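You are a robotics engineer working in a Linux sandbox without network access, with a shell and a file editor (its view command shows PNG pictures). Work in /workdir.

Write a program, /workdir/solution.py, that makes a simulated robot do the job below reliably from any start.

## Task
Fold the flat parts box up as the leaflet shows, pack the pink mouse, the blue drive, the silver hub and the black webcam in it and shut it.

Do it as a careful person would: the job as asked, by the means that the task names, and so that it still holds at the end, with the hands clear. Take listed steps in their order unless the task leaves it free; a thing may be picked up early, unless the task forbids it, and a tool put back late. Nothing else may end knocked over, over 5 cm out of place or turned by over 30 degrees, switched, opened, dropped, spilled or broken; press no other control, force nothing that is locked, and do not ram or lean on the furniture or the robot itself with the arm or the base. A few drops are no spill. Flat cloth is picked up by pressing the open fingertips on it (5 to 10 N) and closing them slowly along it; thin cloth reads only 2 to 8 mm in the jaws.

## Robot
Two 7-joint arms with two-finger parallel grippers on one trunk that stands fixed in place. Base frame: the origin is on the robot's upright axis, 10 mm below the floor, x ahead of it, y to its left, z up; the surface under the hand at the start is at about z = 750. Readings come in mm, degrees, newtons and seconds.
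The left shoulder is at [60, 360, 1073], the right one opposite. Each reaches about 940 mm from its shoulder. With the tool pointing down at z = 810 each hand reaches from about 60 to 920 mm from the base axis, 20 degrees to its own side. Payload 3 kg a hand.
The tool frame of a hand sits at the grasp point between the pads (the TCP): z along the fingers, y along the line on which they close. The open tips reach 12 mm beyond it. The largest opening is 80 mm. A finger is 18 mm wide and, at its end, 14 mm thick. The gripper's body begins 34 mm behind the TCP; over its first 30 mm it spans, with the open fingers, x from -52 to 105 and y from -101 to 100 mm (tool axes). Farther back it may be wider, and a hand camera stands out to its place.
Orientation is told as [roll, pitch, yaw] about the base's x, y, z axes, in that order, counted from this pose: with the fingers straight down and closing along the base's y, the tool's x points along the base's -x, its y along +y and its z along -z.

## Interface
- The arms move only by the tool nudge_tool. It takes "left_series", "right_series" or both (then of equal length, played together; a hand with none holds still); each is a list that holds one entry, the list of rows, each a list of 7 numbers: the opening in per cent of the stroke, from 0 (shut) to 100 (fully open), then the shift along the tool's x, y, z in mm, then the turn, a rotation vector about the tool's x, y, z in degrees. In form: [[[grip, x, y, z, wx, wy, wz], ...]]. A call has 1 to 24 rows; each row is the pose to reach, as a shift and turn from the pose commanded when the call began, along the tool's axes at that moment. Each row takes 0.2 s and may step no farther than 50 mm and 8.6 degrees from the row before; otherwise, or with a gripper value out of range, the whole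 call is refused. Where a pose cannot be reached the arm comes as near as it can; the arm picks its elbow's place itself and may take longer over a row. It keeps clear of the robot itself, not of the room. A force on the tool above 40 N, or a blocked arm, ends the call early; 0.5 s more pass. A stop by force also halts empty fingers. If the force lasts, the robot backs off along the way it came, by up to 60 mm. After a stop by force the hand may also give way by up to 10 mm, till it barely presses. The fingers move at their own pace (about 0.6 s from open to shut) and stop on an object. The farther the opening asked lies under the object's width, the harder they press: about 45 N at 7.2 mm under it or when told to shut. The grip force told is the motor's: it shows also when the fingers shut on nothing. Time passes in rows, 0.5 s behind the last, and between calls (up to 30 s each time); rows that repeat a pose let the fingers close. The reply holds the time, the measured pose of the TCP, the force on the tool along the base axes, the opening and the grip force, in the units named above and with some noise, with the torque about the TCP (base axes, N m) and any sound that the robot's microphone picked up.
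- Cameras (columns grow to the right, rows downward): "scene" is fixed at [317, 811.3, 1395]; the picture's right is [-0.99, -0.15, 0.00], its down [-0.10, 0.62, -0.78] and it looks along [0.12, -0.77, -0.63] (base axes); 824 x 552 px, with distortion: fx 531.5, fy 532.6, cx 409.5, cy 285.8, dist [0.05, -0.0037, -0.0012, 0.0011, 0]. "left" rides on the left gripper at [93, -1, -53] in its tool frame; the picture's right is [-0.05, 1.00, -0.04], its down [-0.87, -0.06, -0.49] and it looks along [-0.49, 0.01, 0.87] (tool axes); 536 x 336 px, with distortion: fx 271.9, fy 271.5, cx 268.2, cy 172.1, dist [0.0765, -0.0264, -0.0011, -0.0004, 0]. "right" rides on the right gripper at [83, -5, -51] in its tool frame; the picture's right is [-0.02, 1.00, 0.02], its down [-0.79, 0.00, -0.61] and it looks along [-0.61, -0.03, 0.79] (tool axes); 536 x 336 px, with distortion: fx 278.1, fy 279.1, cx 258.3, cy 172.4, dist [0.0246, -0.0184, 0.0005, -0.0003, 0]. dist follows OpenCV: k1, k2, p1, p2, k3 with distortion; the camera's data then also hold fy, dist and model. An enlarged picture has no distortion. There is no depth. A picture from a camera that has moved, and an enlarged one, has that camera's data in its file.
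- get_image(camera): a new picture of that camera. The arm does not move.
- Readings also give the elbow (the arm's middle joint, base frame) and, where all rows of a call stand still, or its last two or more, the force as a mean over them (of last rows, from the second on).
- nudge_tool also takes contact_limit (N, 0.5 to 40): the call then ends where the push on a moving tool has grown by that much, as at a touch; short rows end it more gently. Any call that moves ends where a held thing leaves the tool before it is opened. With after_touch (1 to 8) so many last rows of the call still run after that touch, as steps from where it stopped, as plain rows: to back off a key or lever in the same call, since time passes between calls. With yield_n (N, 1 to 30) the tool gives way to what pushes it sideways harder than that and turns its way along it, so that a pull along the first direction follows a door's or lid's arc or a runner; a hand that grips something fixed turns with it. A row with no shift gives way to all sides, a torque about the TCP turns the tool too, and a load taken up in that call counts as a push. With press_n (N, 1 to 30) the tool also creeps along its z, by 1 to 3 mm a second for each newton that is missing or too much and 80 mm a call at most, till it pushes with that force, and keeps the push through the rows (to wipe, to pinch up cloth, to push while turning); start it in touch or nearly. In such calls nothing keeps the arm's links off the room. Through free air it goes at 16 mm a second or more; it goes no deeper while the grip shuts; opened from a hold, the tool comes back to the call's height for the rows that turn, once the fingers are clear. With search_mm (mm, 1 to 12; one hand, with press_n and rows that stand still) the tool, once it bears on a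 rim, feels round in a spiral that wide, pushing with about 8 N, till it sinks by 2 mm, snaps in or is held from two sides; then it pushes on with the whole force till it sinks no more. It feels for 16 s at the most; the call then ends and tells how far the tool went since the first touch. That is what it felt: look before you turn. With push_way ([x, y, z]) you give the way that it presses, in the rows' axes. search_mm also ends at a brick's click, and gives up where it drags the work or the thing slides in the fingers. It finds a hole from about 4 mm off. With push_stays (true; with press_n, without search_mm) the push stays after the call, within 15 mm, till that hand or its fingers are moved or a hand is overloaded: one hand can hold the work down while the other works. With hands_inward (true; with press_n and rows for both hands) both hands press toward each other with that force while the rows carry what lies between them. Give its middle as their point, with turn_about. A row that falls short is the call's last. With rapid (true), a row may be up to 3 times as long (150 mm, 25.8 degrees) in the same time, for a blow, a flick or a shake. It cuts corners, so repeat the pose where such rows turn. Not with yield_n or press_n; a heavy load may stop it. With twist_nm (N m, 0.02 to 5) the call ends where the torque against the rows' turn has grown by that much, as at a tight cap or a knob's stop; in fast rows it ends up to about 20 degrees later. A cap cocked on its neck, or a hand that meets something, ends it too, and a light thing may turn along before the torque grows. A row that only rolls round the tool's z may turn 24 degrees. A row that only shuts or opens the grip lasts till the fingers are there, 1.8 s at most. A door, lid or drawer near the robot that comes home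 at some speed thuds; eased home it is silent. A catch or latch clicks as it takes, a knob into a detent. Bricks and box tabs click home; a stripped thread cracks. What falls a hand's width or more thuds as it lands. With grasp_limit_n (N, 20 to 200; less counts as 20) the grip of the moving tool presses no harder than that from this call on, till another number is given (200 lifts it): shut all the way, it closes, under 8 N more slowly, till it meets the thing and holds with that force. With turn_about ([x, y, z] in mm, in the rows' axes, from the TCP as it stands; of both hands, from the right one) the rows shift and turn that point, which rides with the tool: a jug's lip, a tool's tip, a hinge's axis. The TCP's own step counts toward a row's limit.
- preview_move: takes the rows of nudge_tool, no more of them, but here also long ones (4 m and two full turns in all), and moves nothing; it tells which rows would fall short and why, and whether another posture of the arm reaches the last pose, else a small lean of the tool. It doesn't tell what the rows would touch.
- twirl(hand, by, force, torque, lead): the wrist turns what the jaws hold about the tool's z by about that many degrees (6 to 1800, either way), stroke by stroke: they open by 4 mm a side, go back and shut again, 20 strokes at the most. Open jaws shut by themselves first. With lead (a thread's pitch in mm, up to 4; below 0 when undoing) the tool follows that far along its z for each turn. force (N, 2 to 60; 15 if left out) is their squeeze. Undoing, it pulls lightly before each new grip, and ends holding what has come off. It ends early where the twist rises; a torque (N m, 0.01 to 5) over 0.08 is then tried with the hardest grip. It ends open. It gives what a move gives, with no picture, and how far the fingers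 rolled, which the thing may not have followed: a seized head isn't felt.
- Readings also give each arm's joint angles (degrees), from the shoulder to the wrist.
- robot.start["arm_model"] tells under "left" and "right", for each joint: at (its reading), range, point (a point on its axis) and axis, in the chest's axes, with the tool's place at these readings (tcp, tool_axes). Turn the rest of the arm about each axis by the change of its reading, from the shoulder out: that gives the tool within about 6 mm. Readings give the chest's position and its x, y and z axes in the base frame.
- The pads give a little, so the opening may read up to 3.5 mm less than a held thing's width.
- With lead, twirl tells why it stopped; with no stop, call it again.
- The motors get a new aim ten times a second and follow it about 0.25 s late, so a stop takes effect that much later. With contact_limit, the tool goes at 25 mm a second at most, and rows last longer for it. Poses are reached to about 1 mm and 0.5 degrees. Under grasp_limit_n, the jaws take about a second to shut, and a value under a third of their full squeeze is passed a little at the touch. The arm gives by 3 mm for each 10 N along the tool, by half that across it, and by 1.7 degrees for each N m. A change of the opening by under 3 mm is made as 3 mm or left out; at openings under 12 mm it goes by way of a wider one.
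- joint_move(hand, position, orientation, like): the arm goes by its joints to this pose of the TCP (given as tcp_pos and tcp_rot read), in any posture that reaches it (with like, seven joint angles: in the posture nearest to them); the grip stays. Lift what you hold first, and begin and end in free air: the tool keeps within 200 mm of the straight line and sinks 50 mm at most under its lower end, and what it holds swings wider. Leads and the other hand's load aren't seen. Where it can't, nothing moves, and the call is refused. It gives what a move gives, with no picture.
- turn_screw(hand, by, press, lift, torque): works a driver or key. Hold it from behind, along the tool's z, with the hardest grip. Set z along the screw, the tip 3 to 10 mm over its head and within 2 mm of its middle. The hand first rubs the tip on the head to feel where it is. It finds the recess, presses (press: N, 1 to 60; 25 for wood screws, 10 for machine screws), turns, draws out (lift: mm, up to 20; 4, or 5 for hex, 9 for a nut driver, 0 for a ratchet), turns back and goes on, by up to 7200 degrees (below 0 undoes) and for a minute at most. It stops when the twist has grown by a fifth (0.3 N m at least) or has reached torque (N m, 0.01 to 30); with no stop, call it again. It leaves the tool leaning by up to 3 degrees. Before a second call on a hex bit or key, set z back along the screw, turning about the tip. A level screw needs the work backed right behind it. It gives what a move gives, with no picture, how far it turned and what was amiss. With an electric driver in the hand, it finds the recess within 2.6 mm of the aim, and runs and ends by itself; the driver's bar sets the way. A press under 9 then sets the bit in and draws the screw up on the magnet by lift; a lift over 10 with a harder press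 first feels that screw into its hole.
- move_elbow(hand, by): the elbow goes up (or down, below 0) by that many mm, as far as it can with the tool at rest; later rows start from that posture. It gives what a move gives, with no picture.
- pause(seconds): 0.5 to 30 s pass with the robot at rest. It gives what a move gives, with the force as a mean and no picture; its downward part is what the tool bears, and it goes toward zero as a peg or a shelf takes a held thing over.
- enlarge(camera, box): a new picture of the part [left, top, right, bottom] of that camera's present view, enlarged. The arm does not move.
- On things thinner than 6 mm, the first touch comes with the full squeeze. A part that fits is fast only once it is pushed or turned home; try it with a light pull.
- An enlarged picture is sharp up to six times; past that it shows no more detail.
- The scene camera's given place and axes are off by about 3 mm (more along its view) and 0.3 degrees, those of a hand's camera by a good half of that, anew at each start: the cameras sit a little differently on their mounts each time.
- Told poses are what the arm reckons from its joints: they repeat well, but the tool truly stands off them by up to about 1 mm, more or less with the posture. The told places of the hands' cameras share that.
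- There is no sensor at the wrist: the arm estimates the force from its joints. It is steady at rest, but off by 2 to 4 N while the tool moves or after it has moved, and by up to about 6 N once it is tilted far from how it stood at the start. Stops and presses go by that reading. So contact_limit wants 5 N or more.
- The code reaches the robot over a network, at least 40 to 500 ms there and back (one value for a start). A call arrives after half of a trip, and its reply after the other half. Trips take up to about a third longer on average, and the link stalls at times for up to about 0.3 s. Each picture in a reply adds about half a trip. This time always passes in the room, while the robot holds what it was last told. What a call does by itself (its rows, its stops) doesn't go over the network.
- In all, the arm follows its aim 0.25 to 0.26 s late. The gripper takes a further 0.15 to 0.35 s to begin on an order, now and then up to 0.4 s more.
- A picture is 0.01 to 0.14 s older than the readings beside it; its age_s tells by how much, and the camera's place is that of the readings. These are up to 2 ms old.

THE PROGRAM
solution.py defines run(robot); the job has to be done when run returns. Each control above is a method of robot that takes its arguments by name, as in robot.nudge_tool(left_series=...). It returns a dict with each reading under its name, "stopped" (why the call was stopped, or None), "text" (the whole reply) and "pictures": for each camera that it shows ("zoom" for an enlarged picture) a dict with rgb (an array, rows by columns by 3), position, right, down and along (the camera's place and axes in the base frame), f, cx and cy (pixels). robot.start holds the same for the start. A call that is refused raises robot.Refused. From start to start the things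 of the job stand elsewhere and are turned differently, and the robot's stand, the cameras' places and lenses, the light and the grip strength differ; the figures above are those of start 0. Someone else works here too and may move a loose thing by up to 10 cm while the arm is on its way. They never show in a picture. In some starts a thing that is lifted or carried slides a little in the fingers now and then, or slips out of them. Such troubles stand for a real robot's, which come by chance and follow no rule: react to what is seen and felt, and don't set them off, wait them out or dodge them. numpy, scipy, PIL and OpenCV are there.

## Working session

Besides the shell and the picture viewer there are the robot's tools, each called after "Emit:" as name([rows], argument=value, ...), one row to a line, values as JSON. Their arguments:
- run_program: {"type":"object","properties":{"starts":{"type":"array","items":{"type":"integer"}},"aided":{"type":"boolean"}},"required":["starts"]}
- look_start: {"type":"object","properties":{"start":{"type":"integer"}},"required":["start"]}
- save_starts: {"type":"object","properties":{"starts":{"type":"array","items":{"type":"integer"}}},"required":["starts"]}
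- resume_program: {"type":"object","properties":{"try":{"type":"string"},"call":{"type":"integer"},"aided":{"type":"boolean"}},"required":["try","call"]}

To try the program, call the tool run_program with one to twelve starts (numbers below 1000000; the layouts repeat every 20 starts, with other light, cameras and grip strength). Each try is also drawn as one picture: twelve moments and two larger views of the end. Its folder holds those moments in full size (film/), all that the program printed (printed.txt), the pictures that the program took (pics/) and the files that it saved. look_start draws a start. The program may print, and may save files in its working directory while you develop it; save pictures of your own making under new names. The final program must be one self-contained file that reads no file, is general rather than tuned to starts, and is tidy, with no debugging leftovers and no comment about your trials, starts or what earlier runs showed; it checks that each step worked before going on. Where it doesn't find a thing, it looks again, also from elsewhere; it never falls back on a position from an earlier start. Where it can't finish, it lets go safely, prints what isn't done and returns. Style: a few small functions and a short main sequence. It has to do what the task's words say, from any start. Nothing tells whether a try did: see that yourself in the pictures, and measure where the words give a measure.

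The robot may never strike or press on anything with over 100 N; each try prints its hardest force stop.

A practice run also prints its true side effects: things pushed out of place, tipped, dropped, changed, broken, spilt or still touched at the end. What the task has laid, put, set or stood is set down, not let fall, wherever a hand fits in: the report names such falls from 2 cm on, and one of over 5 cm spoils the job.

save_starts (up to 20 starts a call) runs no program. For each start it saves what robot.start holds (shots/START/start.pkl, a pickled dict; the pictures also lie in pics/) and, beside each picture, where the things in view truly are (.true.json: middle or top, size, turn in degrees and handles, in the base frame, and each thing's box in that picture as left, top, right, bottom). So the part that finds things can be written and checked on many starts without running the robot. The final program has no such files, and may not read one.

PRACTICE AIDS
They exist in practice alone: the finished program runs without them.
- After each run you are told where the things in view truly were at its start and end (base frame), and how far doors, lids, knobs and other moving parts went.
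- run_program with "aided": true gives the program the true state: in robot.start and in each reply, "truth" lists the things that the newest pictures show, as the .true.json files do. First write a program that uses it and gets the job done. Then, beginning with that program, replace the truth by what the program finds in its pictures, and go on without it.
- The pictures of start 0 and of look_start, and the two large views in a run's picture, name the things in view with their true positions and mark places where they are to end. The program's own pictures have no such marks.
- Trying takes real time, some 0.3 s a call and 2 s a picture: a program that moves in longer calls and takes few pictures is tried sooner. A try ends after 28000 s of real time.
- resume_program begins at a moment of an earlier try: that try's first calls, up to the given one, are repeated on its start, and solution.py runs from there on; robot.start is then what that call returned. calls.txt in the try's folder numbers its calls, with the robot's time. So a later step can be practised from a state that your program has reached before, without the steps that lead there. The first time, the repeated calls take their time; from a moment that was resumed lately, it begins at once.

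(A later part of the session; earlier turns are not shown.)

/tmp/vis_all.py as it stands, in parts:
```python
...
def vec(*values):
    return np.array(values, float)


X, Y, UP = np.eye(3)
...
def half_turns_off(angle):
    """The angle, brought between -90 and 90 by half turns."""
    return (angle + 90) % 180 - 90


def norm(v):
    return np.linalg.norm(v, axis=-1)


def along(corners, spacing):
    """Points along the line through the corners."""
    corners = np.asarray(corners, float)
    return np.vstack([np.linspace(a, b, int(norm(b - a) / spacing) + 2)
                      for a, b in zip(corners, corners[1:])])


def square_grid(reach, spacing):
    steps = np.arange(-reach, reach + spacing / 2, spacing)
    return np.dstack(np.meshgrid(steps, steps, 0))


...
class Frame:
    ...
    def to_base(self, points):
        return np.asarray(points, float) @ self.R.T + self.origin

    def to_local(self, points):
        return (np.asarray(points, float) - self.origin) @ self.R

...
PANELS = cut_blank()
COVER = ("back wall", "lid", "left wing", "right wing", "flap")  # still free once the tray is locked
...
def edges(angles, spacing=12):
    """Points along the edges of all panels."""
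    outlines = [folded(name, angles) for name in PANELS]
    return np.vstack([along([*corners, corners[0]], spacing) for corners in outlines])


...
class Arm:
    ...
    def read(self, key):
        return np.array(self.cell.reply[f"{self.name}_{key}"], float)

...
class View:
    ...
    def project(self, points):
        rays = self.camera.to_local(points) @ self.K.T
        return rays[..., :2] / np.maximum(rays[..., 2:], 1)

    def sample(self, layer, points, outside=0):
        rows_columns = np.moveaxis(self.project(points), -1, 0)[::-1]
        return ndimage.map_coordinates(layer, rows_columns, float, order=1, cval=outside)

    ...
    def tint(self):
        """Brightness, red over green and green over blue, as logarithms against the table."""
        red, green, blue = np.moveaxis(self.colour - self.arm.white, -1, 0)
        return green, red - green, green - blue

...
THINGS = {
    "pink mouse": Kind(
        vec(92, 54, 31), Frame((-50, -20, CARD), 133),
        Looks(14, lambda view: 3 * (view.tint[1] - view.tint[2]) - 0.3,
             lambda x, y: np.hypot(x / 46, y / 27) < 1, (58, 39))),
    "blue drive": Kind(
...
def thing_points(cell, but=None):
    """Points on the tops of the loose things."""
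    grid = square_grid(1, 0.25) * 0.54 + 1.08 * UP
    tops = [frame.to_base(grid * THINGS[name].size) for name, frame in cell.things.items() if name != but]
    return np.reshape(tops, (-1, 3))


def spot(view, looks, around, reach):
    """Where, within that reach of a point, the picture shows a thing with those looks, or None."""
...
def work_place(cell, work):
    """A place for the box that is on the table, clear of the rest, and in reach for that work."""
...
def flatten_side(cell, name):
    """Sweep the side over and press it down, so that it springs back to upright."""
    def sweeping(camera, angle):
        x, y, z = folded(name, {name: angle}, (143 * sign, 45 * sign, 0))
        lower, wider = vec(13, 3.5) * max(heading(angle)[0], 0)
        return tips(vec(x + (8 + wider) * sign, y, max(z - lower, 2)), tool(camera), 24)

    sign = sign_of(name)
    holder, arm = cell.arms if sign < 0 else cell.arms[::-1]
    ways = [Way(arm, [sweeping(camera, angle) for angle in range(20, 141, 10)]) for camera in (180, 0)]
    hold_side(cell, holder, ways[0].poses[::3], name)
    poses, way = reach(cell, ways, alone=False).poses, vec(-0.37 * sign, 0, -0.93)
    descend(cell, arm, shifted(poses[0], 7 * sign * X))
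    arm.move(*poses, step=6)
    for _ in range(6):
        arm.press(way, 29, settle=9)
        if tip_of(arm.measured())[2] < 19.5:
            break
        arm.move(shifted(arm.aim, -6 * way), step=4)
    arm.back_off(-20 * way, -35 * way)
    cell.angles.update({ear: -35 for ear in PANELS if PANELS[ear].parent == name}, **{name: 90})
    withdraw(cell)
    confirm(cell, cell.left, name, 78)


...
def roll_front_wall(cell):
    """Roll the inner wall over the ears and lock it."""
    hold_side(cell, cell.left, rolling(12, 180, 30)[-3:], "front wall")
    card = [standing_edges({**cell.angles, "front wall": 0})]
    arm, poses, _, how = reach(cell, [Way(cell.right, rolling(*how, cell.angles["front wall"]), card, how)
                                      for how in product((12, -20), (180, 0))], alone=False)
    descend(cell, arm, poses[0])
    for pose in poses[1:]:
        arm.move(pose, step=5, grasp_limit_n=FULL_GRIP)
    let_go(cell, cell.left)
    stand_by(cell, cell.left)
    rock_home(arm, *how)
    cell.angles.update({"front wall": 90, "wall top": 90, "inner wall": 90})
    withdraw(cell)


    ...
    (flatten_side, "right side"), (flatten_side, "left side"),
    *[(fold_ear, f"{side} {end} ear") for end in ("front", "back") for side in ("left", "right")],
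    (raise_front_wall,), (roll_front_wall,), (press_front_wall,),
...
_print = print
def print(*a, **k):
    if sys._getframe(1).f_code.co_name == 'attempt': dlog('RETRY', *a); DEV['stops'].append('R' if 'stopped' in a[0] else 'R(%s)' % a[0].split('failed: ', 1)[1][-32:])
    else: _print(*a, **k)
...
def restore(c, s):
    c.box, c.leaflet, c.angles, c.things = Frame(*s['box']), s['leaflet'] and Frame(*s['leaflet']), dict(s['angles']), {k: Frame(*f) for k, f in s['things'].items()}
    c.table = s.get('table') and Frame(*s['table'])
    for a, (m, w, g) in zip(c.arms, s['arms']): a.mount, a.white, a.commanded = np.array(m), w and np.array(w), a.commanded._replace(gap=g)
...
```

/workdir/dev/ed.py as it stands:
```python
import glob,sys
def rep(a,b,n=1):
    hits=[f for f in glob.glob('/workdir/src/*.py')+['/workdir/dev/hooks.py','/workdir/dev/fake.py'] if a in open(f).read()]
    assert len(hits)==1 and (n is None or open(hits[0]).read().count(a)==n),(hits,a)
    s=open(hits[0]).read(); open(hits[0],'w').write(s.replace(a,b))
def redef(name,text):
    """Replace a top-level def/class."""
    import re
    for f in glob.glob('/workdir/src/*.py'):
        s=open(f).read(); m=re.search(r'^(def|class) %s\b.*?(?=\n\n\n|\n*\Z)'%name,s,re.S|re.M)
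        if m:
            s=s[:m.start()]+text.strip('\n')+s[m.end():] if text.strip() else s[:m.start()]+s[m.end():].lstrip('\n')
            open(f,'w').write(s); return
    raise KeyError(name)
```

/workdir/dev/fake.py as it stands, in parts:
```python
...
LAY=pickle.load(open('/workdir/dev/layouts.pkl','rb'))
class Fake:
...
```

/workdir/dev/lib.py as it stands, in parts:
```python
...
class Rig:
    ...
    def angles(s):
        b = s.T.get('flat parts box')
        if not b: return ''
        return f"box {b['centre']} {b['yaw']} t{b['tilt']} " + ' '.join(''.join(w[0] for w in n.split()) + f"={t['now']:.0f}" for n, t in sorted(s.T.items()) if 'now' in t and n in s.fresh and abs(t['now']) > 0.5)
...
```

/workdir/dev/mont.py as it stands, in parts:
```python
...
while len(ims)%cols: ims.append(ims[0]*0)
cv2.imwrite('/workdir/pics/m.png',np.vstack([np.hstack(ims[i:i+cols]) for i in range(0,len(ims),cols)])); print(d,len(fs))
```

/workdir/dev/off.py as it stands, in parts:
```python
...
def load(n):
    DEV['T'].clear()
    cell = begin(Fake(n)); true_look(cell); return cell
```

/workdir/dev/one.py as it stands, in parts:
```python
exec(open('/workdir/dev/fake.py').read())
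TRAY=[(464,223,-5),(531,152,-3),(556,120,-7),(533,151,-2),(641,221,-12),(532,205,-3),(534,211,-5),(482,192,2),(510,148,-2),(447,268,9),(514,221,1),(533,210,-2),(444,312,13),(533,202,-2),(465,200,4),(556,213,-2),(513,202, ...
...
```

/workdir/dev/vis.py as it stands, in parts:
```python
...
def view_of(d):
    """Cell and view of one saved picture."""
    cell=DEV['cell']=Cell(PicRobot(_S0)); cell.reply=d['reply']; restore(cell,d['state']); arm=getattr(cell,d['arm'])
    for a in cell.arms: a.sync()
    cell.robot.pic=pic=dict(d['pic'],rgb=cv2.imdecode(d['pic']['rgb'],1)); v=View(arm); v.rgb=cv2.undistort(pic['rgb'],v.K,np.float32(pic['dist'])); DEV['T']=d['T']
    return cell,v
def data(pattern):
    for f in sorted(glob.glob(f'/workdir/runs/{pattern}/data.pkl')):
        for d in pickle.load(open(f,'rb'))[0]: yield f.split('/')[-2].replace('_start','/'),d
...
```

```bash
cd /workdir && dev/lg 124 101 183 266; echo; grep -h "fold_ear\|flatten" runs/124_start*/summary.txt runs/123_start*/summary.txt | grep "lfe \|side ls" | cut -c1-110
```

```text
#183 LOOK True {'ls': 93} box+1,+1,-0.1
===== fold_ear lfe
#184 reach l 102,48,230 ln0 F-1,1,0 g80.0:0N  box+1,+1,-0.1
   way 0 of 4
#186 views_ove l 101,48,109 ln0 F1,1,0 g0.0:29N  box+1,+1,-0.1
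#187 LOOK True {'lfe': -35} 
#188 descend l 102,48,110 ln30 F0,-1,0 g35.0:0N  
#189 descend l 102,48,110 ln30 F0,-0,0 g35.0:0N  
#190 descend l 101,48,55 ln30 F-1,2,0 g35.0:0N  
#191 descend l 102,48,26 ln30 F-0,1,1 g35.0:0N  
#192 take_hold l 102,48,26 ln30 F-0,1,1 g8.0:0N  
#193 take_hold l 102,48,26 ln30 F-0,1,1 g2.8:38N  
#194 grip_card l 102,48,26 ln30 F-0,1,1 g2.8:38N  
#195 reach r -140,-79,110 ln0 F1,-0,0 g31.8:0N  
   way 0 of 10
#196 descend r -141,-79,110 ln0 F1,0,0 g0.0:30N  
#197 descend r -141,-79,110 ln0 F1,0,0 g0.0:30N  
#198 descend r -140,-78,55 ln0 F1,-1,-0 g0.0:30N  
#199 descend r -140,-78,11 ln0 F0,-3,-0 g0.0:30N  
#200 fold_ear r -67,-97,11 ln0 F-0,-3,-0 g0.0:30N  lfe=76 ls=92
#201 fold_ear r -84,-45,13 ln0 F-1,-7,4 g0.0:29N  box-8,+34,-17.0 lfe=94 ls=94 rs=95
#202 fold_ear r -70,-101,11 ln0 F1,0,-1 g0.0:29N  box+1,+2,+0.0 rs=90
#203 let_go r -70,-101,11 ln0 F1,0,-1 g32.0:0N  
#204 rise r -71,-102,109 ln0 F2,-0,-2 g32.0:0N  
#205 let_go l 101,49,26 ln30 F-0,-0,1 g31.8:0N  
#206 rise l 102,49,110 ln30 F0,1,-0 g31.8:0N  
#207 stand_by r -105,-673,280 ln0 F1,-0,-1 g32.0:0N  
#208 reach l -70,-78,230 ln0 F-2,0,1 g31.8:0N  
   way 0 of 4
#210 views_ove l -70,-78,110 ln0 F1,2,-0 g80.0:0N  
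#211 LOOK True {'lfe': 95} 
===== fold_ear rfe
#212 reach l 101,48,230 ln0 F-1,1,2 g80.0:0N  
   way 0 of 4
#214 views_ove l 102,48,110 ln0 F-0,1,1 g0.0:28N  
#215 LOOK True {'rfe': -35} 
#216 descend l 101,48,111 ln30 F-1,2,-1 g35.0:0N  
#217 descend l 101,48,111 ln30 F-0,2,-0 g35.0:0N  
#218 descend l 101,48,56 ln30 F1,0,1 g35.0:0N  
#219 descend l 101,49,27 ln30 F0,0,-0 g35.0:0N  
#220 take_hold l 101,49,27 ln30 F0,0,-0 g8.0:0N  
#221 take_hold l 101,49,27 ln30 F0,0,-0 g2.8:38N  
#222 grip_card l 101,49,27 ln30 F0,0,-0 g2.8:38N  
#223 reach r 141,-74,110 ln14 F1,-1,-1 g32.0:0N  
   way 3 of 15
#224 descend r 141,-74,110 ln14 F1,-0,-0 g0.0:30N  
#225 descend r 141,-74,110 ln14 F1,-1,-0 g0.0:29N  
#226 descend r 141,-75,55 ln14 F1,-1,-1 g0.0:30N  
#227 descend r 141,-74,24 ln14 F-0,-1,0 g0.0:30N  
#228 fold_ear r 65,-63,24 ln14 F0,-0,-3 g0.0:29N  rfe=138
#229 fold_ear r 72,-105,24 ln14 F0,0,-0 g0.0:29N  rfe=87
#230 let_go r 72,-105,24 ln14 F0,-0,-1 g32.0:0N  
#231 rise r 71,-105,109 ln14 F-1,-1,-1 g32.0:0N  
#232 let_go l 101,48,26 ln30 F0,0,1 g31.8:0N  
#233 rise l 101,49,111 ln30 F0,-0,-0 g31.8:0N  
#234 stand_by r -112,-674,280 ln0 F1,-1,-1 g32.0:0N  
#235 reach l 70,-79,231 ln0 F0,2,0 g31.8:0N  
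   way 0 of 4
#237 views_ove l 71,-78,110 ln0 F-0,-0,-1 g80.0:0N  
#238 LOOK True {'rfe': 90} 
===== fold_ear lbe
#239 stand_by l -102,369,280 ln0 F1,2,3 g80.0:0N  
#240 reach r -102,-48,230 ln0 F1,-1,-0 g32.0:0N  
   way 0 of 4
#242 views_ove r -101,-48,110 ln0 F-0,-2,-0 g0.0:30N  
#243 LOOK True {'lbe': -37} 
#244 descend r -102,-48,109 ln30 F1,1,-1 g35.0:0N  
#245 descend r -102,-48,110 ln30 F1,1,-1 g35.0:0N  
#246 descend r -101,-48,55 ln30 F2,-1,0 g35.0:0N  
#247 descend r -102,-48,26 ln30 F3,-0,-0 g35.0:0N  
#248 take_hold r -102,-48,26 ln30 F3,-0,-0 g8.0:0N  box-1,-1,-0.4
#249 take_hold r -102,-48,26 ln30 F3,-1,-0 g2.8:38N  box-1,-1,+0.6 lfe=55 ls=90
#250 grip_card r -102,-48,26 ln30 F3,-0,0 g2.8:38N  box-1,-1,+0.6
#251 reach l -142,75,110 ln20 F1,1,1 g80.0:0N  box-1,-1,+0.6
   way 6 of 15
#252 descend l -141,74,110 ln20 F0,1,1 g0.0:29N  box-1,-1,+0.6
#253 descend l -141,74,110 ln20 F0,1,1 g0.0:29N  box-1,-1,+0.6
#254 descend l -141,74,55 ln20 F1,1,1 g0.0:30N  box-1,-1,+0.6
#255 descend l -141,74,24 ln20 F0,0,-0 g0.0:30N  box-1,-1,+0.6
#256 fold_ear l -65,63,24 ln20 F0,1,1 g0.0:29N  lbe=135
#257 fold_ear l -71,105,24 ln20 F0,1,1 g0.0:29N  lbe=86
#258 let_go r -101,-48,26 ln30 F1,-0,-1 g31.8:0N  
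#259 rise r -101,-48,110 ln30 F2,-1,-2 g31.8:0N  
#260 let_go l -71,105,24 ln20 F1,1,1 g32.0:0N  
#261 rise l -72,105,110 ln20 F-0,0,-0 g32.0:0N  
#262 stand_by r -112,-674,280 ln0 F-0,-0,-1 g31.8:0N  
#263 reach l -72,79,230 ln0 F-0,2,1 g32.0:0N  
   way 0 of 4
#265 views_ove l -72,79,110 ln0 F1,1,1 g80.0:0N  
#266 LOOK True {'lbe': 90} 

@150 flatten_side ls lbe=-35 lfe=-34 ls=93 e0,2 
@183 fold_ear lfe lfe=94 e1,1 
@151 flatten_side ls lbe=-34 lfe=-32 ls=92 e2,3lbe+13 
@184 fold_ear lfe lfe=89 ls=81 e1,2 
@151 flatten_side ls lbe=-34 lfe=-33 ls=93 e2,1 
@184 fold_ear lfe lfe=89 ls=80 e2,1 
@193 flatten_side ls lbe=-35 lfe=-34 ls=93 rs=90 e2,2 
@226 fold_ear lfe lfe=94 e3,1 
@140 flatten_side ls lbe=-35 lfe=-33 ls=93 e1,1 
@174 fold_ear lfe lfe=89 ls=82 e2,2 
@145 flatten_side ls lbe=-35 lfe=-33 ls=93 e1,0 
@178 fold_ear lfe lfe=89 ls=81 e2,2 
@144 flatten_side ls lbe=-36 lfe=-35 ls=93 rs=90 e1,1 
@177 fold_ear lfe lfe=89 ls=82 e2,1 
@142 flatten_side ls lbe=-35 lfe=-34 ls=93 e1,1 
@175 fold_ear lfe lfe=94 e2,1lfe+9 
@143 flatten_side ls lbe=-35 lfe=-33 ls=93 rs=90 e2,1 
@176 fold_ear lfe lfe=88 ls=82 e2,2 
@140 flatten_side ls lbe=-32 lfe=-31 ls=92 e1,1lbe+31,2 #163 flatten_s 42 N  R 
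@203 fold_ear lfe lfe=89 ls=80 e1,1lfe+10 
@143 flatten_side ls lbe=-36 lfe=-35 ls=93 e1,2 
@177 fold_ear lfe lfe=89 ls=81 e2,1lfe+10 
@143 flatten_side ls lbe=-36 lfe=-35 ls=93 e2,1 
@176 fold_ear lfe lfe=89 ls=81 e3,1 
@167 flatten_side ls lbe=-34 lfe=-33 ls=93 e1,1 
@200 fold_ear lfe lfe=89 ls=82 e3,2lfe+5 
@142 flatten_side ls lbe=-33 lfe=-32 ls=92 e1,1 
@175 fold_ear lfe lfe=89 ls=81 e2,1 
@139 flatten_side ls lbe=-35 lfe=-34 ls=94 rs=90 e1,1 
@172 fold_ear lfe lfe=90 ls=82 e1,1 
@155 flatten_side ls lbe=-34 lfe=-32 ls=93 rs=90 e1,1 
@188 fold_ear lfe lfe=89 ls=81 e2,1 
@165 flatten_side ls lbe=-37 lfe=-35 ls=94 rs=90 e1,2lfe+9 
@198 fold_ear lfe lfe=91 ls=81 e1,1 
@143 flatten_side ls lbe=-33 lfe=-32 ls=92 e1,0 
@176 fold_ear lfe lfe=89 ls=81 e2,1 
@141 flatten_side ls lbe=-35 lfe=-34 ls=93 rs=90 e2,1 
@174 fold_ear lfe lfe=89 ls=83 e2,1 
@141 flatten_side ls lbe=-35 lfe=-34 ls=93 e4rbe+38,1 
@175 fold_ear lfe lfe=89 ls=83 e2rbe+31,1rbe+31 
@141 flatten_side ls lbe=-36 lfe=-34 ls=94 rs=90 e2,1 
@174 fold_ear lfe lfe=89 ls=83 e2,1lfe+10 
@143 flatten_side ls lbe=-32 lfe=-32 ls=92 rs=90 e2,1,1 #166 flatten_s 47 N  R 
@201 fold_ear lfe lfe=90 ls=82 e0,1 
@143 flatten_side ls lbe=-33 lfe=-32 ls=92 e1,2 
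@176 fold_ear lfe lfe=88 ls=82 e3,2 
@141 flatten_side ls lbe=-36 lfe=-34 ls=93 e2,2 
@174 fold_ear lfe lfe=89 ls=81 e2,1 
```

```bash
cd /workdir && python3 - <<'E'
exec(open('dev/ed.py').read())
rep('''*[(fold_ear, f"{side} {end} ear") for end in ("front", "back") for side in ("left", "right")],''',
'''*[(fold_ear, f"{corner} ear") for corner in ("left back", "left front", "right front", "right back")],''')
rep('''cell.angles.update({"front wall": 90, "wall top": 90, "inner wall": 90})''','''cell.angles.update({name: 90 for name in PANELS if name not in COVER})''')
rep('[2] < 19.5:','[2] < 20:')
E
cut -c1-200 runs/124_start118/summary.txt; grep -n "why" runs/124_start118/log.txt | head -8; cat dev/vis.py; cat dev/st; ls runs/124_start118 | head; ls runs/124_start118/film
```

```text
@0 survey  
@30 raise_left_s ls=62 e1,1 
@65 place_box t e1 
@79 raise_right_ rs=18 rw=3 e0,1 
@109 flatten_side rs rbe=-34 rfe=-33 rs=92 e0,2rbe+13 
@143 flatten_side ls lbe=-36 lfe=-35 ls=93 e1,2 
@177 fold_ear lfe lfe=89 ls=81 e2,1lfe+10 
@206 fold_ear rfe e2,2,2,3 R(no hand finds room) R(no hand finds room) R(no hand finds room) R(no hand finds room) FAIL no hand finds room
233:  why r j4@0:-90 rm@9:19 ot@19:-2 cd@21:24 | j4@0:-90 rm@9:19 ot@19:-2 cd@21:24 | j4@0:-90 rm@8:17 ot@19:-1 cd@21:24 dq19 th68
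234:  why r j4@0:-90 rm@8:61 ot@18:-28 cd@21:24 | j4@0:-90 rm@9:62 ot@19:-32 cd@21:24 | j4@0:-90 rm@8:60 ot@19:-31 cd@21:24 dq26 th64
235:  why r j4@0:-90 rm@8:11 ot@17:-26 cd@21:24 | j4@0:-90 rm@8:12 ot@19:-31 cd@21:24 | j4@0:-90 rm@8:11 ot@19:-31 cd@21:24 dq29 th64
236:  why r j4@0:-90 rm@7:-1 ot@7:-1 cd@20:17 | j4@0:-90 rm@6:1 ot@6:1 cd@20:17 | j4@0:-90 rm@6:-1 ot@6:-1 cd@20:17 dq15 th42
237:  why r j4@0:-90 rm@7:38 ot@20:-25 cd@21:12 | j4@0:-90 rm@7:38 ot@20:-25 cd@21:12 | j4@0:-90 rm@7:38 ot@20:-25 cd@21:12 dq17 th44
238:  why r j4@0:-90 rm@7:-9 ot@20:-25 cd@21:12 | j4@0:-90 rm@7:-9 ot@20:-25 cd@21:12 | j4@0:-90 rm@7:-9 ot@20:-25 cd@21:12 dq27 th44
263:  why r j4@0:-90 rm@9:18 ot@17:7 cd@21:24 | j4@0:-90 rm@9:19 ot@19:-1 cd@21:24 | j4@0:-90 rm@9:18 ot@19:0 cd@21:24 dq19 th69
264:  why r j4@0:-90 rm@9:62 ot@18:-29 cd@21:24 | j4@0:-90 rm@8:60 ot@18:-29 cd@21:24 | j4@0:-90 rm@8:59 ot@18:-28 cd@21:24 dq32 th65
import pickle, glob, time, sys, json
src=''.join(open(f).read() for f in sorted(glob.glob('/workdir/src/*.py')))+open('/workdir/dev/hooks.py').read()
open('/tmp/vis_all.py','w').write(src); exec(compile(src,'/tmp/vis_all.py','exec'))
View.__init__=_view_init
class PicRobot:
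    def __init__(s,start): s.start=start
    def get_image(s,camera): return {'pictures':{camera:s.pic}}
def start_of(n): return pickle.load(open(f'/workdir/shots/{n%20}/start.pkl','rb'))
_S0=start_of(0)
def view_of(d):
    """Cell and view of one saved picture."""
    cell=DEV['cell']=Cell(PicRobot(_S0)); cell.reply=d['reply']; restore(cell,d['state']); arm=getattr(cell,d['arm'])
    for a in cell.arms: a.sync()
    cell.robot.pic=pic=dict(d['pic'],rgb=cv2.imdecode(d['pic']['rgb'],1)); v=View(arm); v.rgb=cv2.undistort(pic['rgb'],v.K,np.float32(pic['dist'])); DEV['T']=d['T']
    return cell,v
def data(pattern):
    for f in sorted(glob.glob(f'/workdir/runs/{pattern}/data.pkl')):
        for d in pickle.load(open(f,'rb'))[0]: yield f.split('/')[-2].replace('_start','/'),d
def show(items,cols=3,name='m',scale=1):
    ims=[]
    for v,pts,*txt in items:
        im=np.clip(v.rgb[...,::-1]*1.4,0,255).astype(np.uint8).copy(); im[v.seen==0]//=2
        for u in v.project(pts):
            if np.abs(u).max()<2000: cv2.circle(im,tuple(np.int32(np.round(u))),1,(0,0,255),-1)
        if txt: cv2.putText(im,txt[0],(4,22),0,.7,(255,0,0),2)
        ims.append(cv2.resize(im,None,fx=scale,fy=scale,interpolation=cv2.INTER_AREA))
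    while len(ims)%cols: ims.append(ims[0]*0)
    cv2.imwrite(f'/workdir/pics/{name}.png',np.vstack([np.hstack(ims[i:i+cols]) for i in range(0,len(ims),cols)]))
#!/usr/bin/env python3
"""st run start call: the saved state as a literal"""
import sys,pickle,json
r,s,n=sys.argv[1:4]; d=pickle.load(open(f'/workdir/runs/{int(r):03d}_start{s}/data.pkl','rb'))[1][int(n)]
print(repr(json.loads(json.dumps(d))))
calls.txt
data.pkl
film
film.png
log.txt
pics
printed.txt
solution.py
summary.txt
00_0s.png
01_27s.png
02_54s.png
03_96s.png
04_125s.png
05_167s.png
06_209s.png
07_262s.png
08_331s.png
09_390s.png
10_498s.png
11_618s.png
```

```bash
cd /workdir && export OMP_NUM_THREADS=1 && cat > /tmp/wp.py <<'E'
exec(open('/workdir/dev/fake.py').read())
import matplotlib; matplotlib.use('Agg')
import matplotlib.pyplot as plt
E
python3 -c "import matplotlib" ; cat > /tmp/wp.py <<'E'
exec(open('/workdir/dev/fake.py').read())
S=pickle.load(open('/workdir/runs/124_start118/data.pkl','rb'))[1]
ims=[]
for s in (S[65], dict(LAY[18],angles=S[65]['angles'])):
    F=Fake(18); c=F.cell; restore(c,s)
    g=work_place(c,'tray'); _print(c.box.origin,c.box.yaw,g.origin,g.yaw,{k:(f.origin,f.yaw) for k,f in c.things.items()},c.table.origin,c.table.yaw,c.leaflet.origin,c.leaflet.yaw)
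    im=np.full((700,500,3),255,np.uint8)
    def P(pts,col):
        for p in pts: cv2.circle(im,(int((p[0]-250)*.7),int((700-p[1])*.7)),1,col,-1)
    P(c.box.to_base(edges(c.angles,4)),(150,150,150)); P(g.to_base(edges(c.angles,4)),(0,0,255)); P(thing_points(c),(255,0,0))
    P(c.table.to_base(along([(0,-600,0),(0,600,0)],4)),(0,0,0)); P(c.leaflet.to_base(along([(0,-210,0),(0,210,0)],4)),(0,160,0))
    ims.append(im)
cv2.imwrite('/workdir/pics/m.png',np.hstack(ims))
E
python3 /tmp/wp.py
```

```text
[494.3 290.5 747.4] 3.362528869482164 [461.3 303.5 747.4] 15.362528869482166 {'pink mouse': (array([358. ,  54. , 747.4]), np.float64(92.99999999999999)), 'blue drive': (array([542. ,  38. , 747.4]), np.float64(171.0)), 'silver hub': (array([ 468. , -140. ,  747.4]), np.float64(119.99999999999999)), 'black webcam': (array([626. ,  34. , 747.4]), np.float64(119.99999999999999))} [257.1 289.7 747.4] 13.000000000000004 [712.1 154.2 747.4] 12.271797341938953
[488.9 289.4 747.5] 3.170000000000001 [455.9 322.4 747.5] 13.170000000000002 {'pink mouse': (array([360. ,  57. , 747.5]), np.float64(-81.0)), 'blue drive': (array([541. ,  39. , 747.5]), np.float64(-9.999999999999996)), 'silver hub': (array([ 467. , -138. ,  747.5]), np.float64(119.0)), 'black webcam': (array([627. ,  33. , 747.5]), np.float64(-66.99999999999999))} [256.9 289.4 747.5] 13.000000000000004 [707.4 151.4 747.5] 11.202807971046456Traceback (most recent call last):
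  File "<string>", line 1, in <module>
    import matplotlib
ModuleNotFoundError: No module named 'matplotlib'
```

View /workdir/pics/m.png

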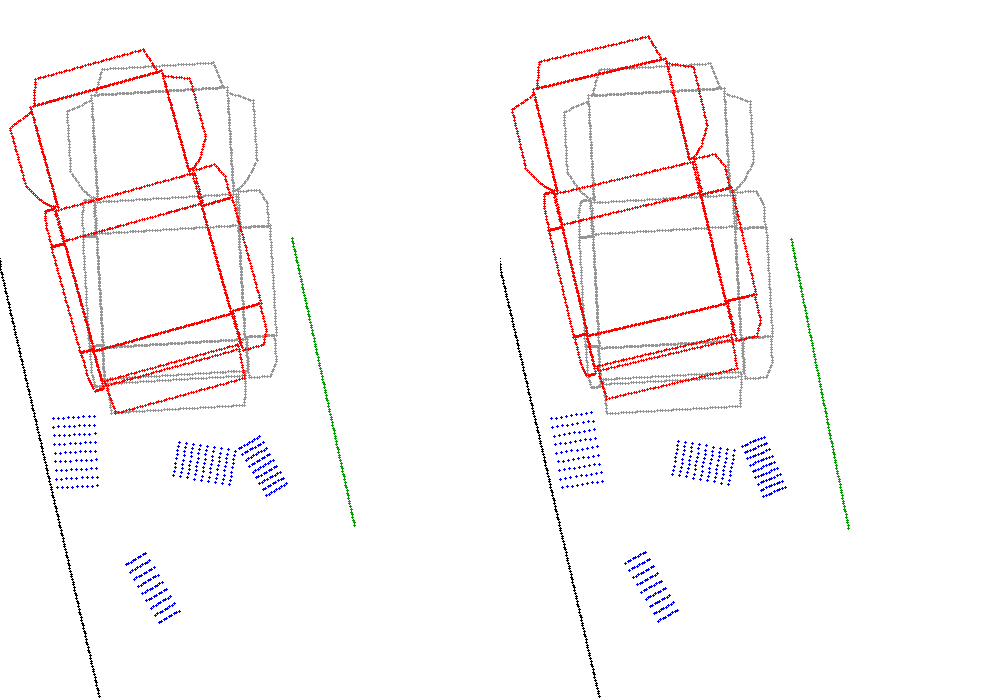

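```bash
cd /workdir && export OMP_NUM_THREADS=1 && python3 - <<'E'
import pickle,glob,numpy as np
for f in sorted(glob.glob('runs/124_*/data.pkl')):
    S=pickle.load(open(f,'rb'))[1]; ks=sorted(S); out=[]
    for i in range(3,len(ks)-1):
        a,b=S[ks[i]]['box'],S[ks[i+1]]['box']; d=np.array(b[0])-a[0]; y=np.radians(a[1]); dl=(d[0]*np.cos(y)+d[1]*np.sin(y),-d[0]*np.sin(y)+d[1]*np.cos(y)); da=b[1]-a[1]
        if (np.hypot(*dl)>6 or abs(da)>2) and i!=13: out.append('%d:(%.0f,%.0f,%.0f)'%(i,*dl,da))
    print(f[14:17],*out)
E
dev/lg 124 118 79 143 | grep -v descend
```

```text
101 17:(-3,-25,1)
105 3:(8,1,1) 4:(6,0,0)
106 3:(7,-3,1)
108 9:(-8,1,-0)
109 3:(6,-4,1) 9:(-6,2,0)
110 3:(8,-0,1) 23:(6,-5,-0)
111
113 3:(7,-1,1) 9:(-5,3,0) 16:(9,-23,2) 17:(-2,-23,1)
115
116
118 3:(9,-0,2) 4:(6,1,0) 7:(11,-4,3)
119 3:(7,-0,1)
#79 rise l -102,0,109 ln0 F2,1,0 g31.8:0N  box+5,+1,+0.4 ls=62
===== raise_right_
#80 stand_by l 38,215,280 ln0 F-1,0,2 g31.8:0N  box+5,+1,+0.4
#81 reach r -102,-51,230 ln0 F-0,-1,1 g31.6:0N  box+5,+1,+0.4
   way 2 of 6
#83 views_ove r -101,-52,110 ln0 F0,-2,1 g0.0:32N  box+5,+1,+0.4
#84 LOOK True {} 
#89 take_hold r -117,-52,21 ln28 F0,-2,1 g17.6:0N  
#90 take_hold r -101,-52,26 ln28 F0,-2,1 g2.8:41N  ls=90
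#91 grip_card r -101,-52,26 ln28 F1,-1,1 g2.8:41N  
#92 reach l 122,50,110 ln17 F-0,0,1 g31.8:0N  
   way 1 of 9
#97 hold_down l 122,50,7 ln17 F-7,-3,21 g13.0:0N  
#98 raise_rig r -31,-53,185 ln28 F-1,-3,-3 g2.8:41N oF-5,-2,24 box+36,-1,-0.3 TILT49 bw=5 lbe=4 ls=41 rs=42 rw=16
#99 rise l 122,50,51 ln17 F1,-1,0 g13.9:0N  box+43,-1,-0.3 TILT44 bw=0 lbe=1 ls=47 rs=18 rw=4
#100 raise_rig r -101,-52,26 ln28 F-0,-2,0 g2.8:41N  box+1,-2,-0.3 ls=90
#101 let_go r -101,-52,26 ln28 F1,-2,-1 g31.8:0N  box+4,-0,+0.7 ls=66
#102 rise r -101,-52,110 ln28 F0,-0,-0 g31.8:0N  box+5,-1,+0.7 ls=62
#103 let_go l 122,50,51 ln17 F1,-1,0 g31.8:0N  box+5,-1,+0.7
#104 rise l 121,50,111 ln17 F-1,-1,2 g31.8:0N  box+5,-1,+0.7
#105 stand_by r -256,-785,280 ln0 F-1,-2,2 g31.8:0N  box+5,-1,+0.7
#106 reach l 123,0,230 ln0 F1,-2,2 g31.8:0N  box+5,-1,+0.7
   way 0 of 4
#108 views_ove l 123,0,110 ln0 F1,-0,1 g79.9:0N  box+5,-1,+0.7
#109 LOOK True {'rs': 16} 
===== flatten_side rs
#110 stand_by l 34,214,280 ln0 F-0,-0,2 g79.9:0N  
#111 reach r -102,-48,230 ln0 F1,-1,-0 g31.8:0N  
   way 0 of 4
#113 views_ove r -102,-48,110 ln0 F0,-1,0 g0.0:32N  
#114 LOOK True {'rs': 16} 
#119 take_hold r -117,-48,21 ln30 F-0,-0,2 g17.4:0N  
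#120 take_hold r -101,-48,26 ln30 F0,0,0 g2.8:41N  box-0,-2,-0.1 ls=90
#121 grip_card r -101,-48,26 ln30 F-0,0,0 g2.8:42N  
#122 reach l 152,45,110 ln0 F-0,-2,1 g79.9:0N  box+1,-2,-0.1
   way 0 of 2
#127 flatten_s l 85,45,35 ln0 F5,-0,5 g23.9:0N  box-3,+2,+0.9 rs=124
#128 flatten_s l 79,45,31 ln0 F5,1,5 g23.9:0N oF-7,-2,10 box-3,+2,+0.9 rs=135
#129 flatten_s l 75,45,25 ln0 F1,3,29 g23.7:0N  box-2,+1,+0.9 rbe=-17 rfe=-16 rs=145
#130 flatten_s l 75,45,25 ln0 F2,1,15 g23.8:0N  box-2,+1,+0.9 rbe=-21 rfe=-21
#131 flatten_s l 74,44,22 ln0 F2,2,30 g23.8:0N  box-2,+1,+0.9 rbe=-34 rfe=-34 rs=151
#132 flatten_s l 74,44,22 ln0 F2,0,16 g23.8:0N  box-1,+1,+0.9 rbe=-39 rfe=-39
#133 flatten_s l 72,45,16 ln0 F-1,1,27 g23.8:0N  box-1,+1,+0.9 rbe=-68 rfe=-68 rs=161
#134 flatten_s l 89,45,57 ln0 F1,-3,1 g23.9:0N  rbe=-34 rfe=-33 rs=93
#135 let_go r -101,-48,26 ln30 F-1,-1,-0 g31.8:0N  box+3,-0,+0.9 ls=66
#136 rise r -102,-48,110 ln30 F-2,-1,-1 g31.8:0N  box+4,-1,+0.9 ls=62
#137 let_go l 89,45,57 ln0 F1,-2,2 g31.9:0N  box+4,-1,+0.9
#138 rise l 89,45,110 ln0 F-0,-1,-0 g31.9:0N  box+4,-1,+0.9
#139 stand_by r -272,-782,281 ln0 F-1,-3,1 g31.8:0N  box+4,-1,+0.9
#140 reach l 102,-0,230 ln0 F1,-1,1 g31.9:0N  box+4,-1,+0.9
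   way 0 of 4
#142 views_ove l 101,0,110 ln0 F1,-1,2 g79.5:0N  box+4,-1,+0.9
#143 LOOK True {'rs': 94} box-2,-0,+0.4
```

```bash
cd /workdir && export OMP_NUM_THREADS=1 && grep -h "pack" runs/124_start*/summary.txt | sed 's/[0-9]*ls-1[0-9]lfe-[0-9]*//g' | grep " bw " | cut -c1-330; grep "pack" runs/124_start110/summary.txt | cut -c1-60; n=$(grep "pack bw" runs/124_start110/summary.txt | cut -d' ' -f1 | tr -d @); dev/lg 124 110 $n $((n+24)); tail -30 runs/124_start110/printed.txt | cut -c1-200
```

```text
@703 pack bw ebw(1,1,2),,pm(-0,0,-85),bd(-2,4,2),sh(-5,4,0),bw>10(-6,5,1) 
@624 pack bw ebw(1,3,-1),1,pm(-3,2,-84),bd(-1,4,2),sh(-3,1,-1),bw>10(-6,7,2) 
@626 pack bw ebw(2,4,1),1,pm(-1,1,-83),bd(1,-5,3),sh(-3,1,0),bw>12(-8,8,-1) 
@704 pack bw ebw(3,1,0),3!,pm(2,1,86),bd(4,0,-1),sh(2,1,-1),bw>10(10,7,-2) 
@620 pack bw ebw(-2,-1,-1),1,pm(-4,2,-83),bd(-1,4,3),sh(0,1,-1),bw!>98(-0,1,2),bw(-2,-1,-1),1,pm(-4,2,-83),bd(-1,4,3),sh(0,1,-1),bw>6(-6,6,-3) R(ack webcam is not in the fingers) 
@649 pack bw ebw(-2,1,-1),0,pm(-2,1,-86),bd(-2,6,3),sh(-1,2,-0),bw!>17(-3,17,-14),bw>19(5,1,1),bw(5,1,1),bw(4,7,-2),1,pm(-5,1,-86),bd>10(-1,5,3),sh>8(-2,3,-1),bw>14(-4,8,1),bw>14(8,1,1),bw(8,1,1),bw>7(5,8,-2),1,pm(-5,1,-86),bd(-1,8,-2),sh(-1,2,-1),bw>38(-5,8,-1),bw>14(6,1,2),bw(5,2,2),bw(4,7,-1),1,pm(-5,1,-87),bd(-1,6,4),sh(-1,2
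@638 pack bw ebw(0,3,-1),2,pm(4,-2,-83),bd(2,-5,4),sh(-1,4,-0),bw>8(-4,6,-1) 
@728 pack bw ebw(2,2,2),,pm(-1,1,-88),bd(1,-6,2),sh(1,-3,-1),bw>8(-4,5,2) 
@616 pack bw ebw(-1,-1,0),0,pm(-1,1,-86),bd(0,-6,1),sh(-2,3,-0),bw(-6,4,-1) 
@646 pack bw ebw(0,1,-1),bw>55(-2,2,1),1,pm(-1,-1,90),bd(3,1,0),sh(3,2,2),bw>22(2,2,1),bw(2,2,1),2,pm(-1,-1,-87),bd(-1,3,3),sh(-1,4,-1),bw(2,-4,0) #655 descend 40 N  #666 drag_clea the force on the tool changed by as much R 
@618 pack bw ebw(-2,1,0),1,pm(-4,-0,-88),bd(-2,3,1),sh(-2,1,-1),bw>7(-4,6,-2) 
@565 pack pm epm(-2,-1,88),1,pm(-3,-1,-89) 
@584 pack bd ebd(1,0,1),1,pm(-5,-0,-86),bd>39(-1,-0,1),bd(-1
@623 pack sh esh>45(-17,1,0),sh>18(1,0,0),sh(1,0,0),0,pm(-2,
@649 pack bw ebw(-2,1,-1),0,pm(-2,1,-86),bd(-2,6,3),sh(-1,2,
#649 LOOK True {} 
===== pack bw
#650 reach r 174,-82,231 ln0 F3,0,-0 g79.9:0N  
   way 1 of 48
#652 views_ove r 174,-81,113 ln0 F2,0,1 g52.5:0N  
#654 descend r 173,-79,113 ln0 F3,1,2 g52.5:0N  
#655 descend r 173,-79,113 ln0 F3,1,2 g52.5:0N  
#656 descend r 173,-79,55 ln0 F0,-2,2 g52.5:0N  
#657 descend r 173,-79,3 ln0 F1,2,0 g52.5:0N  
#658 grip_thin r 173,-79,4 ln0 F1,-1,1 g32.6:24N  
#659 carry r 21,-25,66 ln0 F2,-1,-0 g32.6:24N  
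#660 grip_thin r 21,-25,66 ln0 F2,-1,-0 g32.6:24N  
#661 set_down r 21,-25,7 ln0 F1,-3,3 g32.6:24N  
#662 set_down r 21,-25,6 ln0 F2,-1,1 g38.9:0N  
#663 rise r 21,-25,112 ln0 F2,-0,-0 g38.9:0N  
#664 reach r -0,-41,230 ln0 F3,0,-1 g38.9:0N  
   way 0 of 6
#666 views_ove r -0,-40,112 ln0 F1,0,1 g79.9:0N  
#667 LOOK True {} 
#668 reach r -99,-380,330 ln0 F1,0,2 g79.9:0N  
   way 0 of 1
#670 stand_by r 57,-674,280 ln0 F1,0,2 g79.9:0N  
#671 reach l -184,11,330 ln0 F2,-1,-3 g79.5:0N  
   way 0 of 1
RETRY pack: black webcam failed: the black webcam is not in its place
#673 stand_by l -165,343,280 ln0 F1,-2,-2 g79.5:0N  
@319 roll_front_w fw=89 iw=97 rfe=90 wt=82 e1 #351 rock_home slip 
@584 pack bd ebd(1,0,1),1,pm(-5,-0,-86),bd>39(-1,-0,1),bd(-1,-0,1),0,pm(-5,-0,-86),bd(-1,4,3) #594 carry slip R(blue drive is not in the fingers) 
@649 pack bw ebw(-2,1,-1),0,pm(-2,1,-86),bd(-2,6,3),sh(-1,2,-0),bw!>17(-3,17,-14),bw>19(5,1,1),bw(5,1,1),bw(4,7,-2),1,pm(-5,1,-86),bd>10(-1,5,3),sh>8(-2,3,-1),bw>14(-4,8,1),bw>14(8,1,1),bw(8,1,1),bw>7
@772 end
```

```bash
cd /workdir && export OMP_NUM_THREADS=1 && cat > /tmp/a.py <<'E'
exec(open('/workdir/dev/vis.py').read())
ims=[]
for pat,ns in (('124_start110',(665,667)),('124_start106',(642,644))):
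  for r,d in data(pat):
    if d['n'] in ns:
        c,v=view_of(d); g=c.box.to_base(square_grid(110,0.7))+UP*13
        rgb=np.dstack([v.sample(np.float32(v.rgb[...,k]),g) for k in (2,1,0)])*1.6
        L=v.sample(np.clip(THINGS['black webcam'].looks.likeness(v),0,1)*(v.card<0),g)
        ims.append(np.vstack([rgb[::-1],np.dstack([L*255]*3)[::-1]]))
cv2.imwrite('/workdir/pics/m.png',np.clip(np.hstack(ims),0,255).astype(np.uint8))
E
python3 /tmp/a.py
```

```text
(no output)
```

View /workdir/pics/m.png

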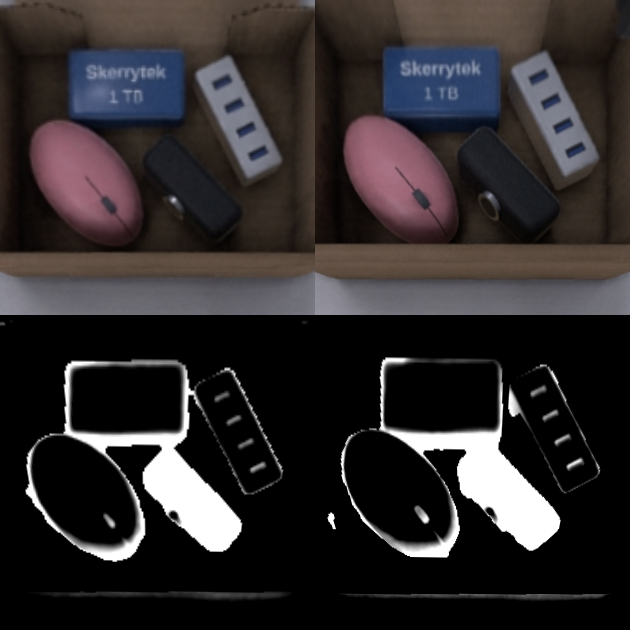

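```bash
cd /workdir && export OMP_NUM_THREADS=1 && cat dev/evspot.py; cat > /tmp/a.py <<'E'
exec(open('/workdir/dev/vis.py').read())
name='black webcam'; L0=THINGS[name].looks
dark=lambda v:-2*(v.colour-v.arm.white).max(2)-0.9
VAR=[L0, L0._replace(likeness=lambda v:np.minimum(dark(v),2.5-10*np.hypot(*v.tint[1:]))), L0._replace(likeness=lambda v:np.minimum(dark(v),3.5-10*np.hypot(*v.tint[1:]))),L0._replace(likeness=lambda v:np.minimum(dark(v),2.5-10*np.abs(v.tint[1])))]
def one(f):
    out=[]
    for r,d in data(f):
        if name not in d['fresh'] or not (d['tag'][1] in('pack bw',) or d['tag'][0]=='lookouts'): continue
        c,v=view_of(d); t=d['T'][name]; p=vec(*t['centre']); u=v.project(p)
        if not (50<u[0]<486 and 40<u[1]<296) or v.sample(cv2.erode(v.seen,np.ones((41,41))),p[None])[0]<.5: continue
        if d['tag'][1]=='survey': p0=vec(p[0],p[1],p[2]-13)
        else: p0=vec(p[0],p[1],c.box.origin[2])
        inb=d['tag'][1]!='survey' and norm(c.box.to_local(p0))<100; e=[]
        for L in VAR:
            fr=spot(v,L,p0+(7,-5,0),70); e.append((norm((fr.origin-p0)[:2]),abs(half_turns_off(fr.yaw-t['yaw']))) if fr else (np.nan,np.nan))
        out.append((2 if inb else d['tag'][0]=='lookouts',e))
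    return out
import multiprocessing as mp
R=sum(mp.get_context('fork').Pool(2).map(one,[f.split('/')[-1] for f in glob.glob('/workdir/runs/12[34]_*')]),[])
for k in (0,1,2):
    E=np.array([e for kk,e in R if kk==k]); _print(k,len(E),'miss',np.isnan(E[...,0]).sum(0),'mean',np.nanmean(E,0).T.round(1).tolist(),'max',np.nanmax(E,0).T.round(1).tolist())
E
time python3 /tmp/a.py
```

```text
exec(open('/workdir/dev/vis.py').read())
from collections import defaultdict
R=defaultdict(list)
for r,d in data(sys.argv[1]):
    if not (d['tag'][1].startswith('pack') or d['tag'][0]=='lookouts' and d['n']<12): continue
    cell,v=view_of(d); cell.box.origin[2]=POSES[int(r.split('/')[1])%20][2]-1.5 if d['n']<12 else cell.box.origin[2]
    for n in THINGS:
        if n not in d['T']: continue
        c=vec(*d['T'][n]['centre'][:2],cell.box.origin[2]); vis=v.sample(v.seen,c+square_grid(35,35).reshape(-1,3)+UP*15).min()>.5
        s,f=spot(v,n,v.camera.origin+v.camera.R[:,2]*(v.camera.origin[2]-c[2])/-v.camera.R[2,2],300)
        if f is None: continue
        e=norm(f.origin-c)
        if e<15 and vis: R[n,'true'].append((round(s,2),round(e,1),r,d['n']))
        elif e>40 and n in d['fresh']: R[n,'false',vis].append((-round(s,2),round(e),r,d['n']))
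        elif e>40: R[n,'false','stale'].append((-round(s,2),round(e),r,d['n']))
for k,l in sorted(R.items(),key=str): print(k,len(l),[tuple(map(str,x)) for x in sorted(l)[:4]],max(x[1] for x in l) if k[1]=='true' else '')
0 47 miss [0 0 0 0] mean [[2.3, 2.3, 2.3, 2.3], [1.2, 1.2, 1.2, 1.2]] max [[5.1, 5.1, 5.1, 5.1], [2.0, 2.0, 2.0, 2.0]]
1 107 miss [3 3 3 3] mean [[2.8, 2.8, 2.8, 2.8], [2.4, 2.4, 2.4, 2.4]] max [[8.6, 8.6, 8.6, 8.6], [8.0, 8.0, 8.0, 8.0]]
2 68 miss [6 1 1 3] mean [[6.3, 6.8, 6.7, 6.8], [1.7, 1.6, 1.7, 1.6]] max [[17.5, 15.8, 15.8, 17.5], [14.0, 14.0, 14.0, 14.0]]
real	1m53.144s
user	3m27.899s
sys	0m3.390s
```

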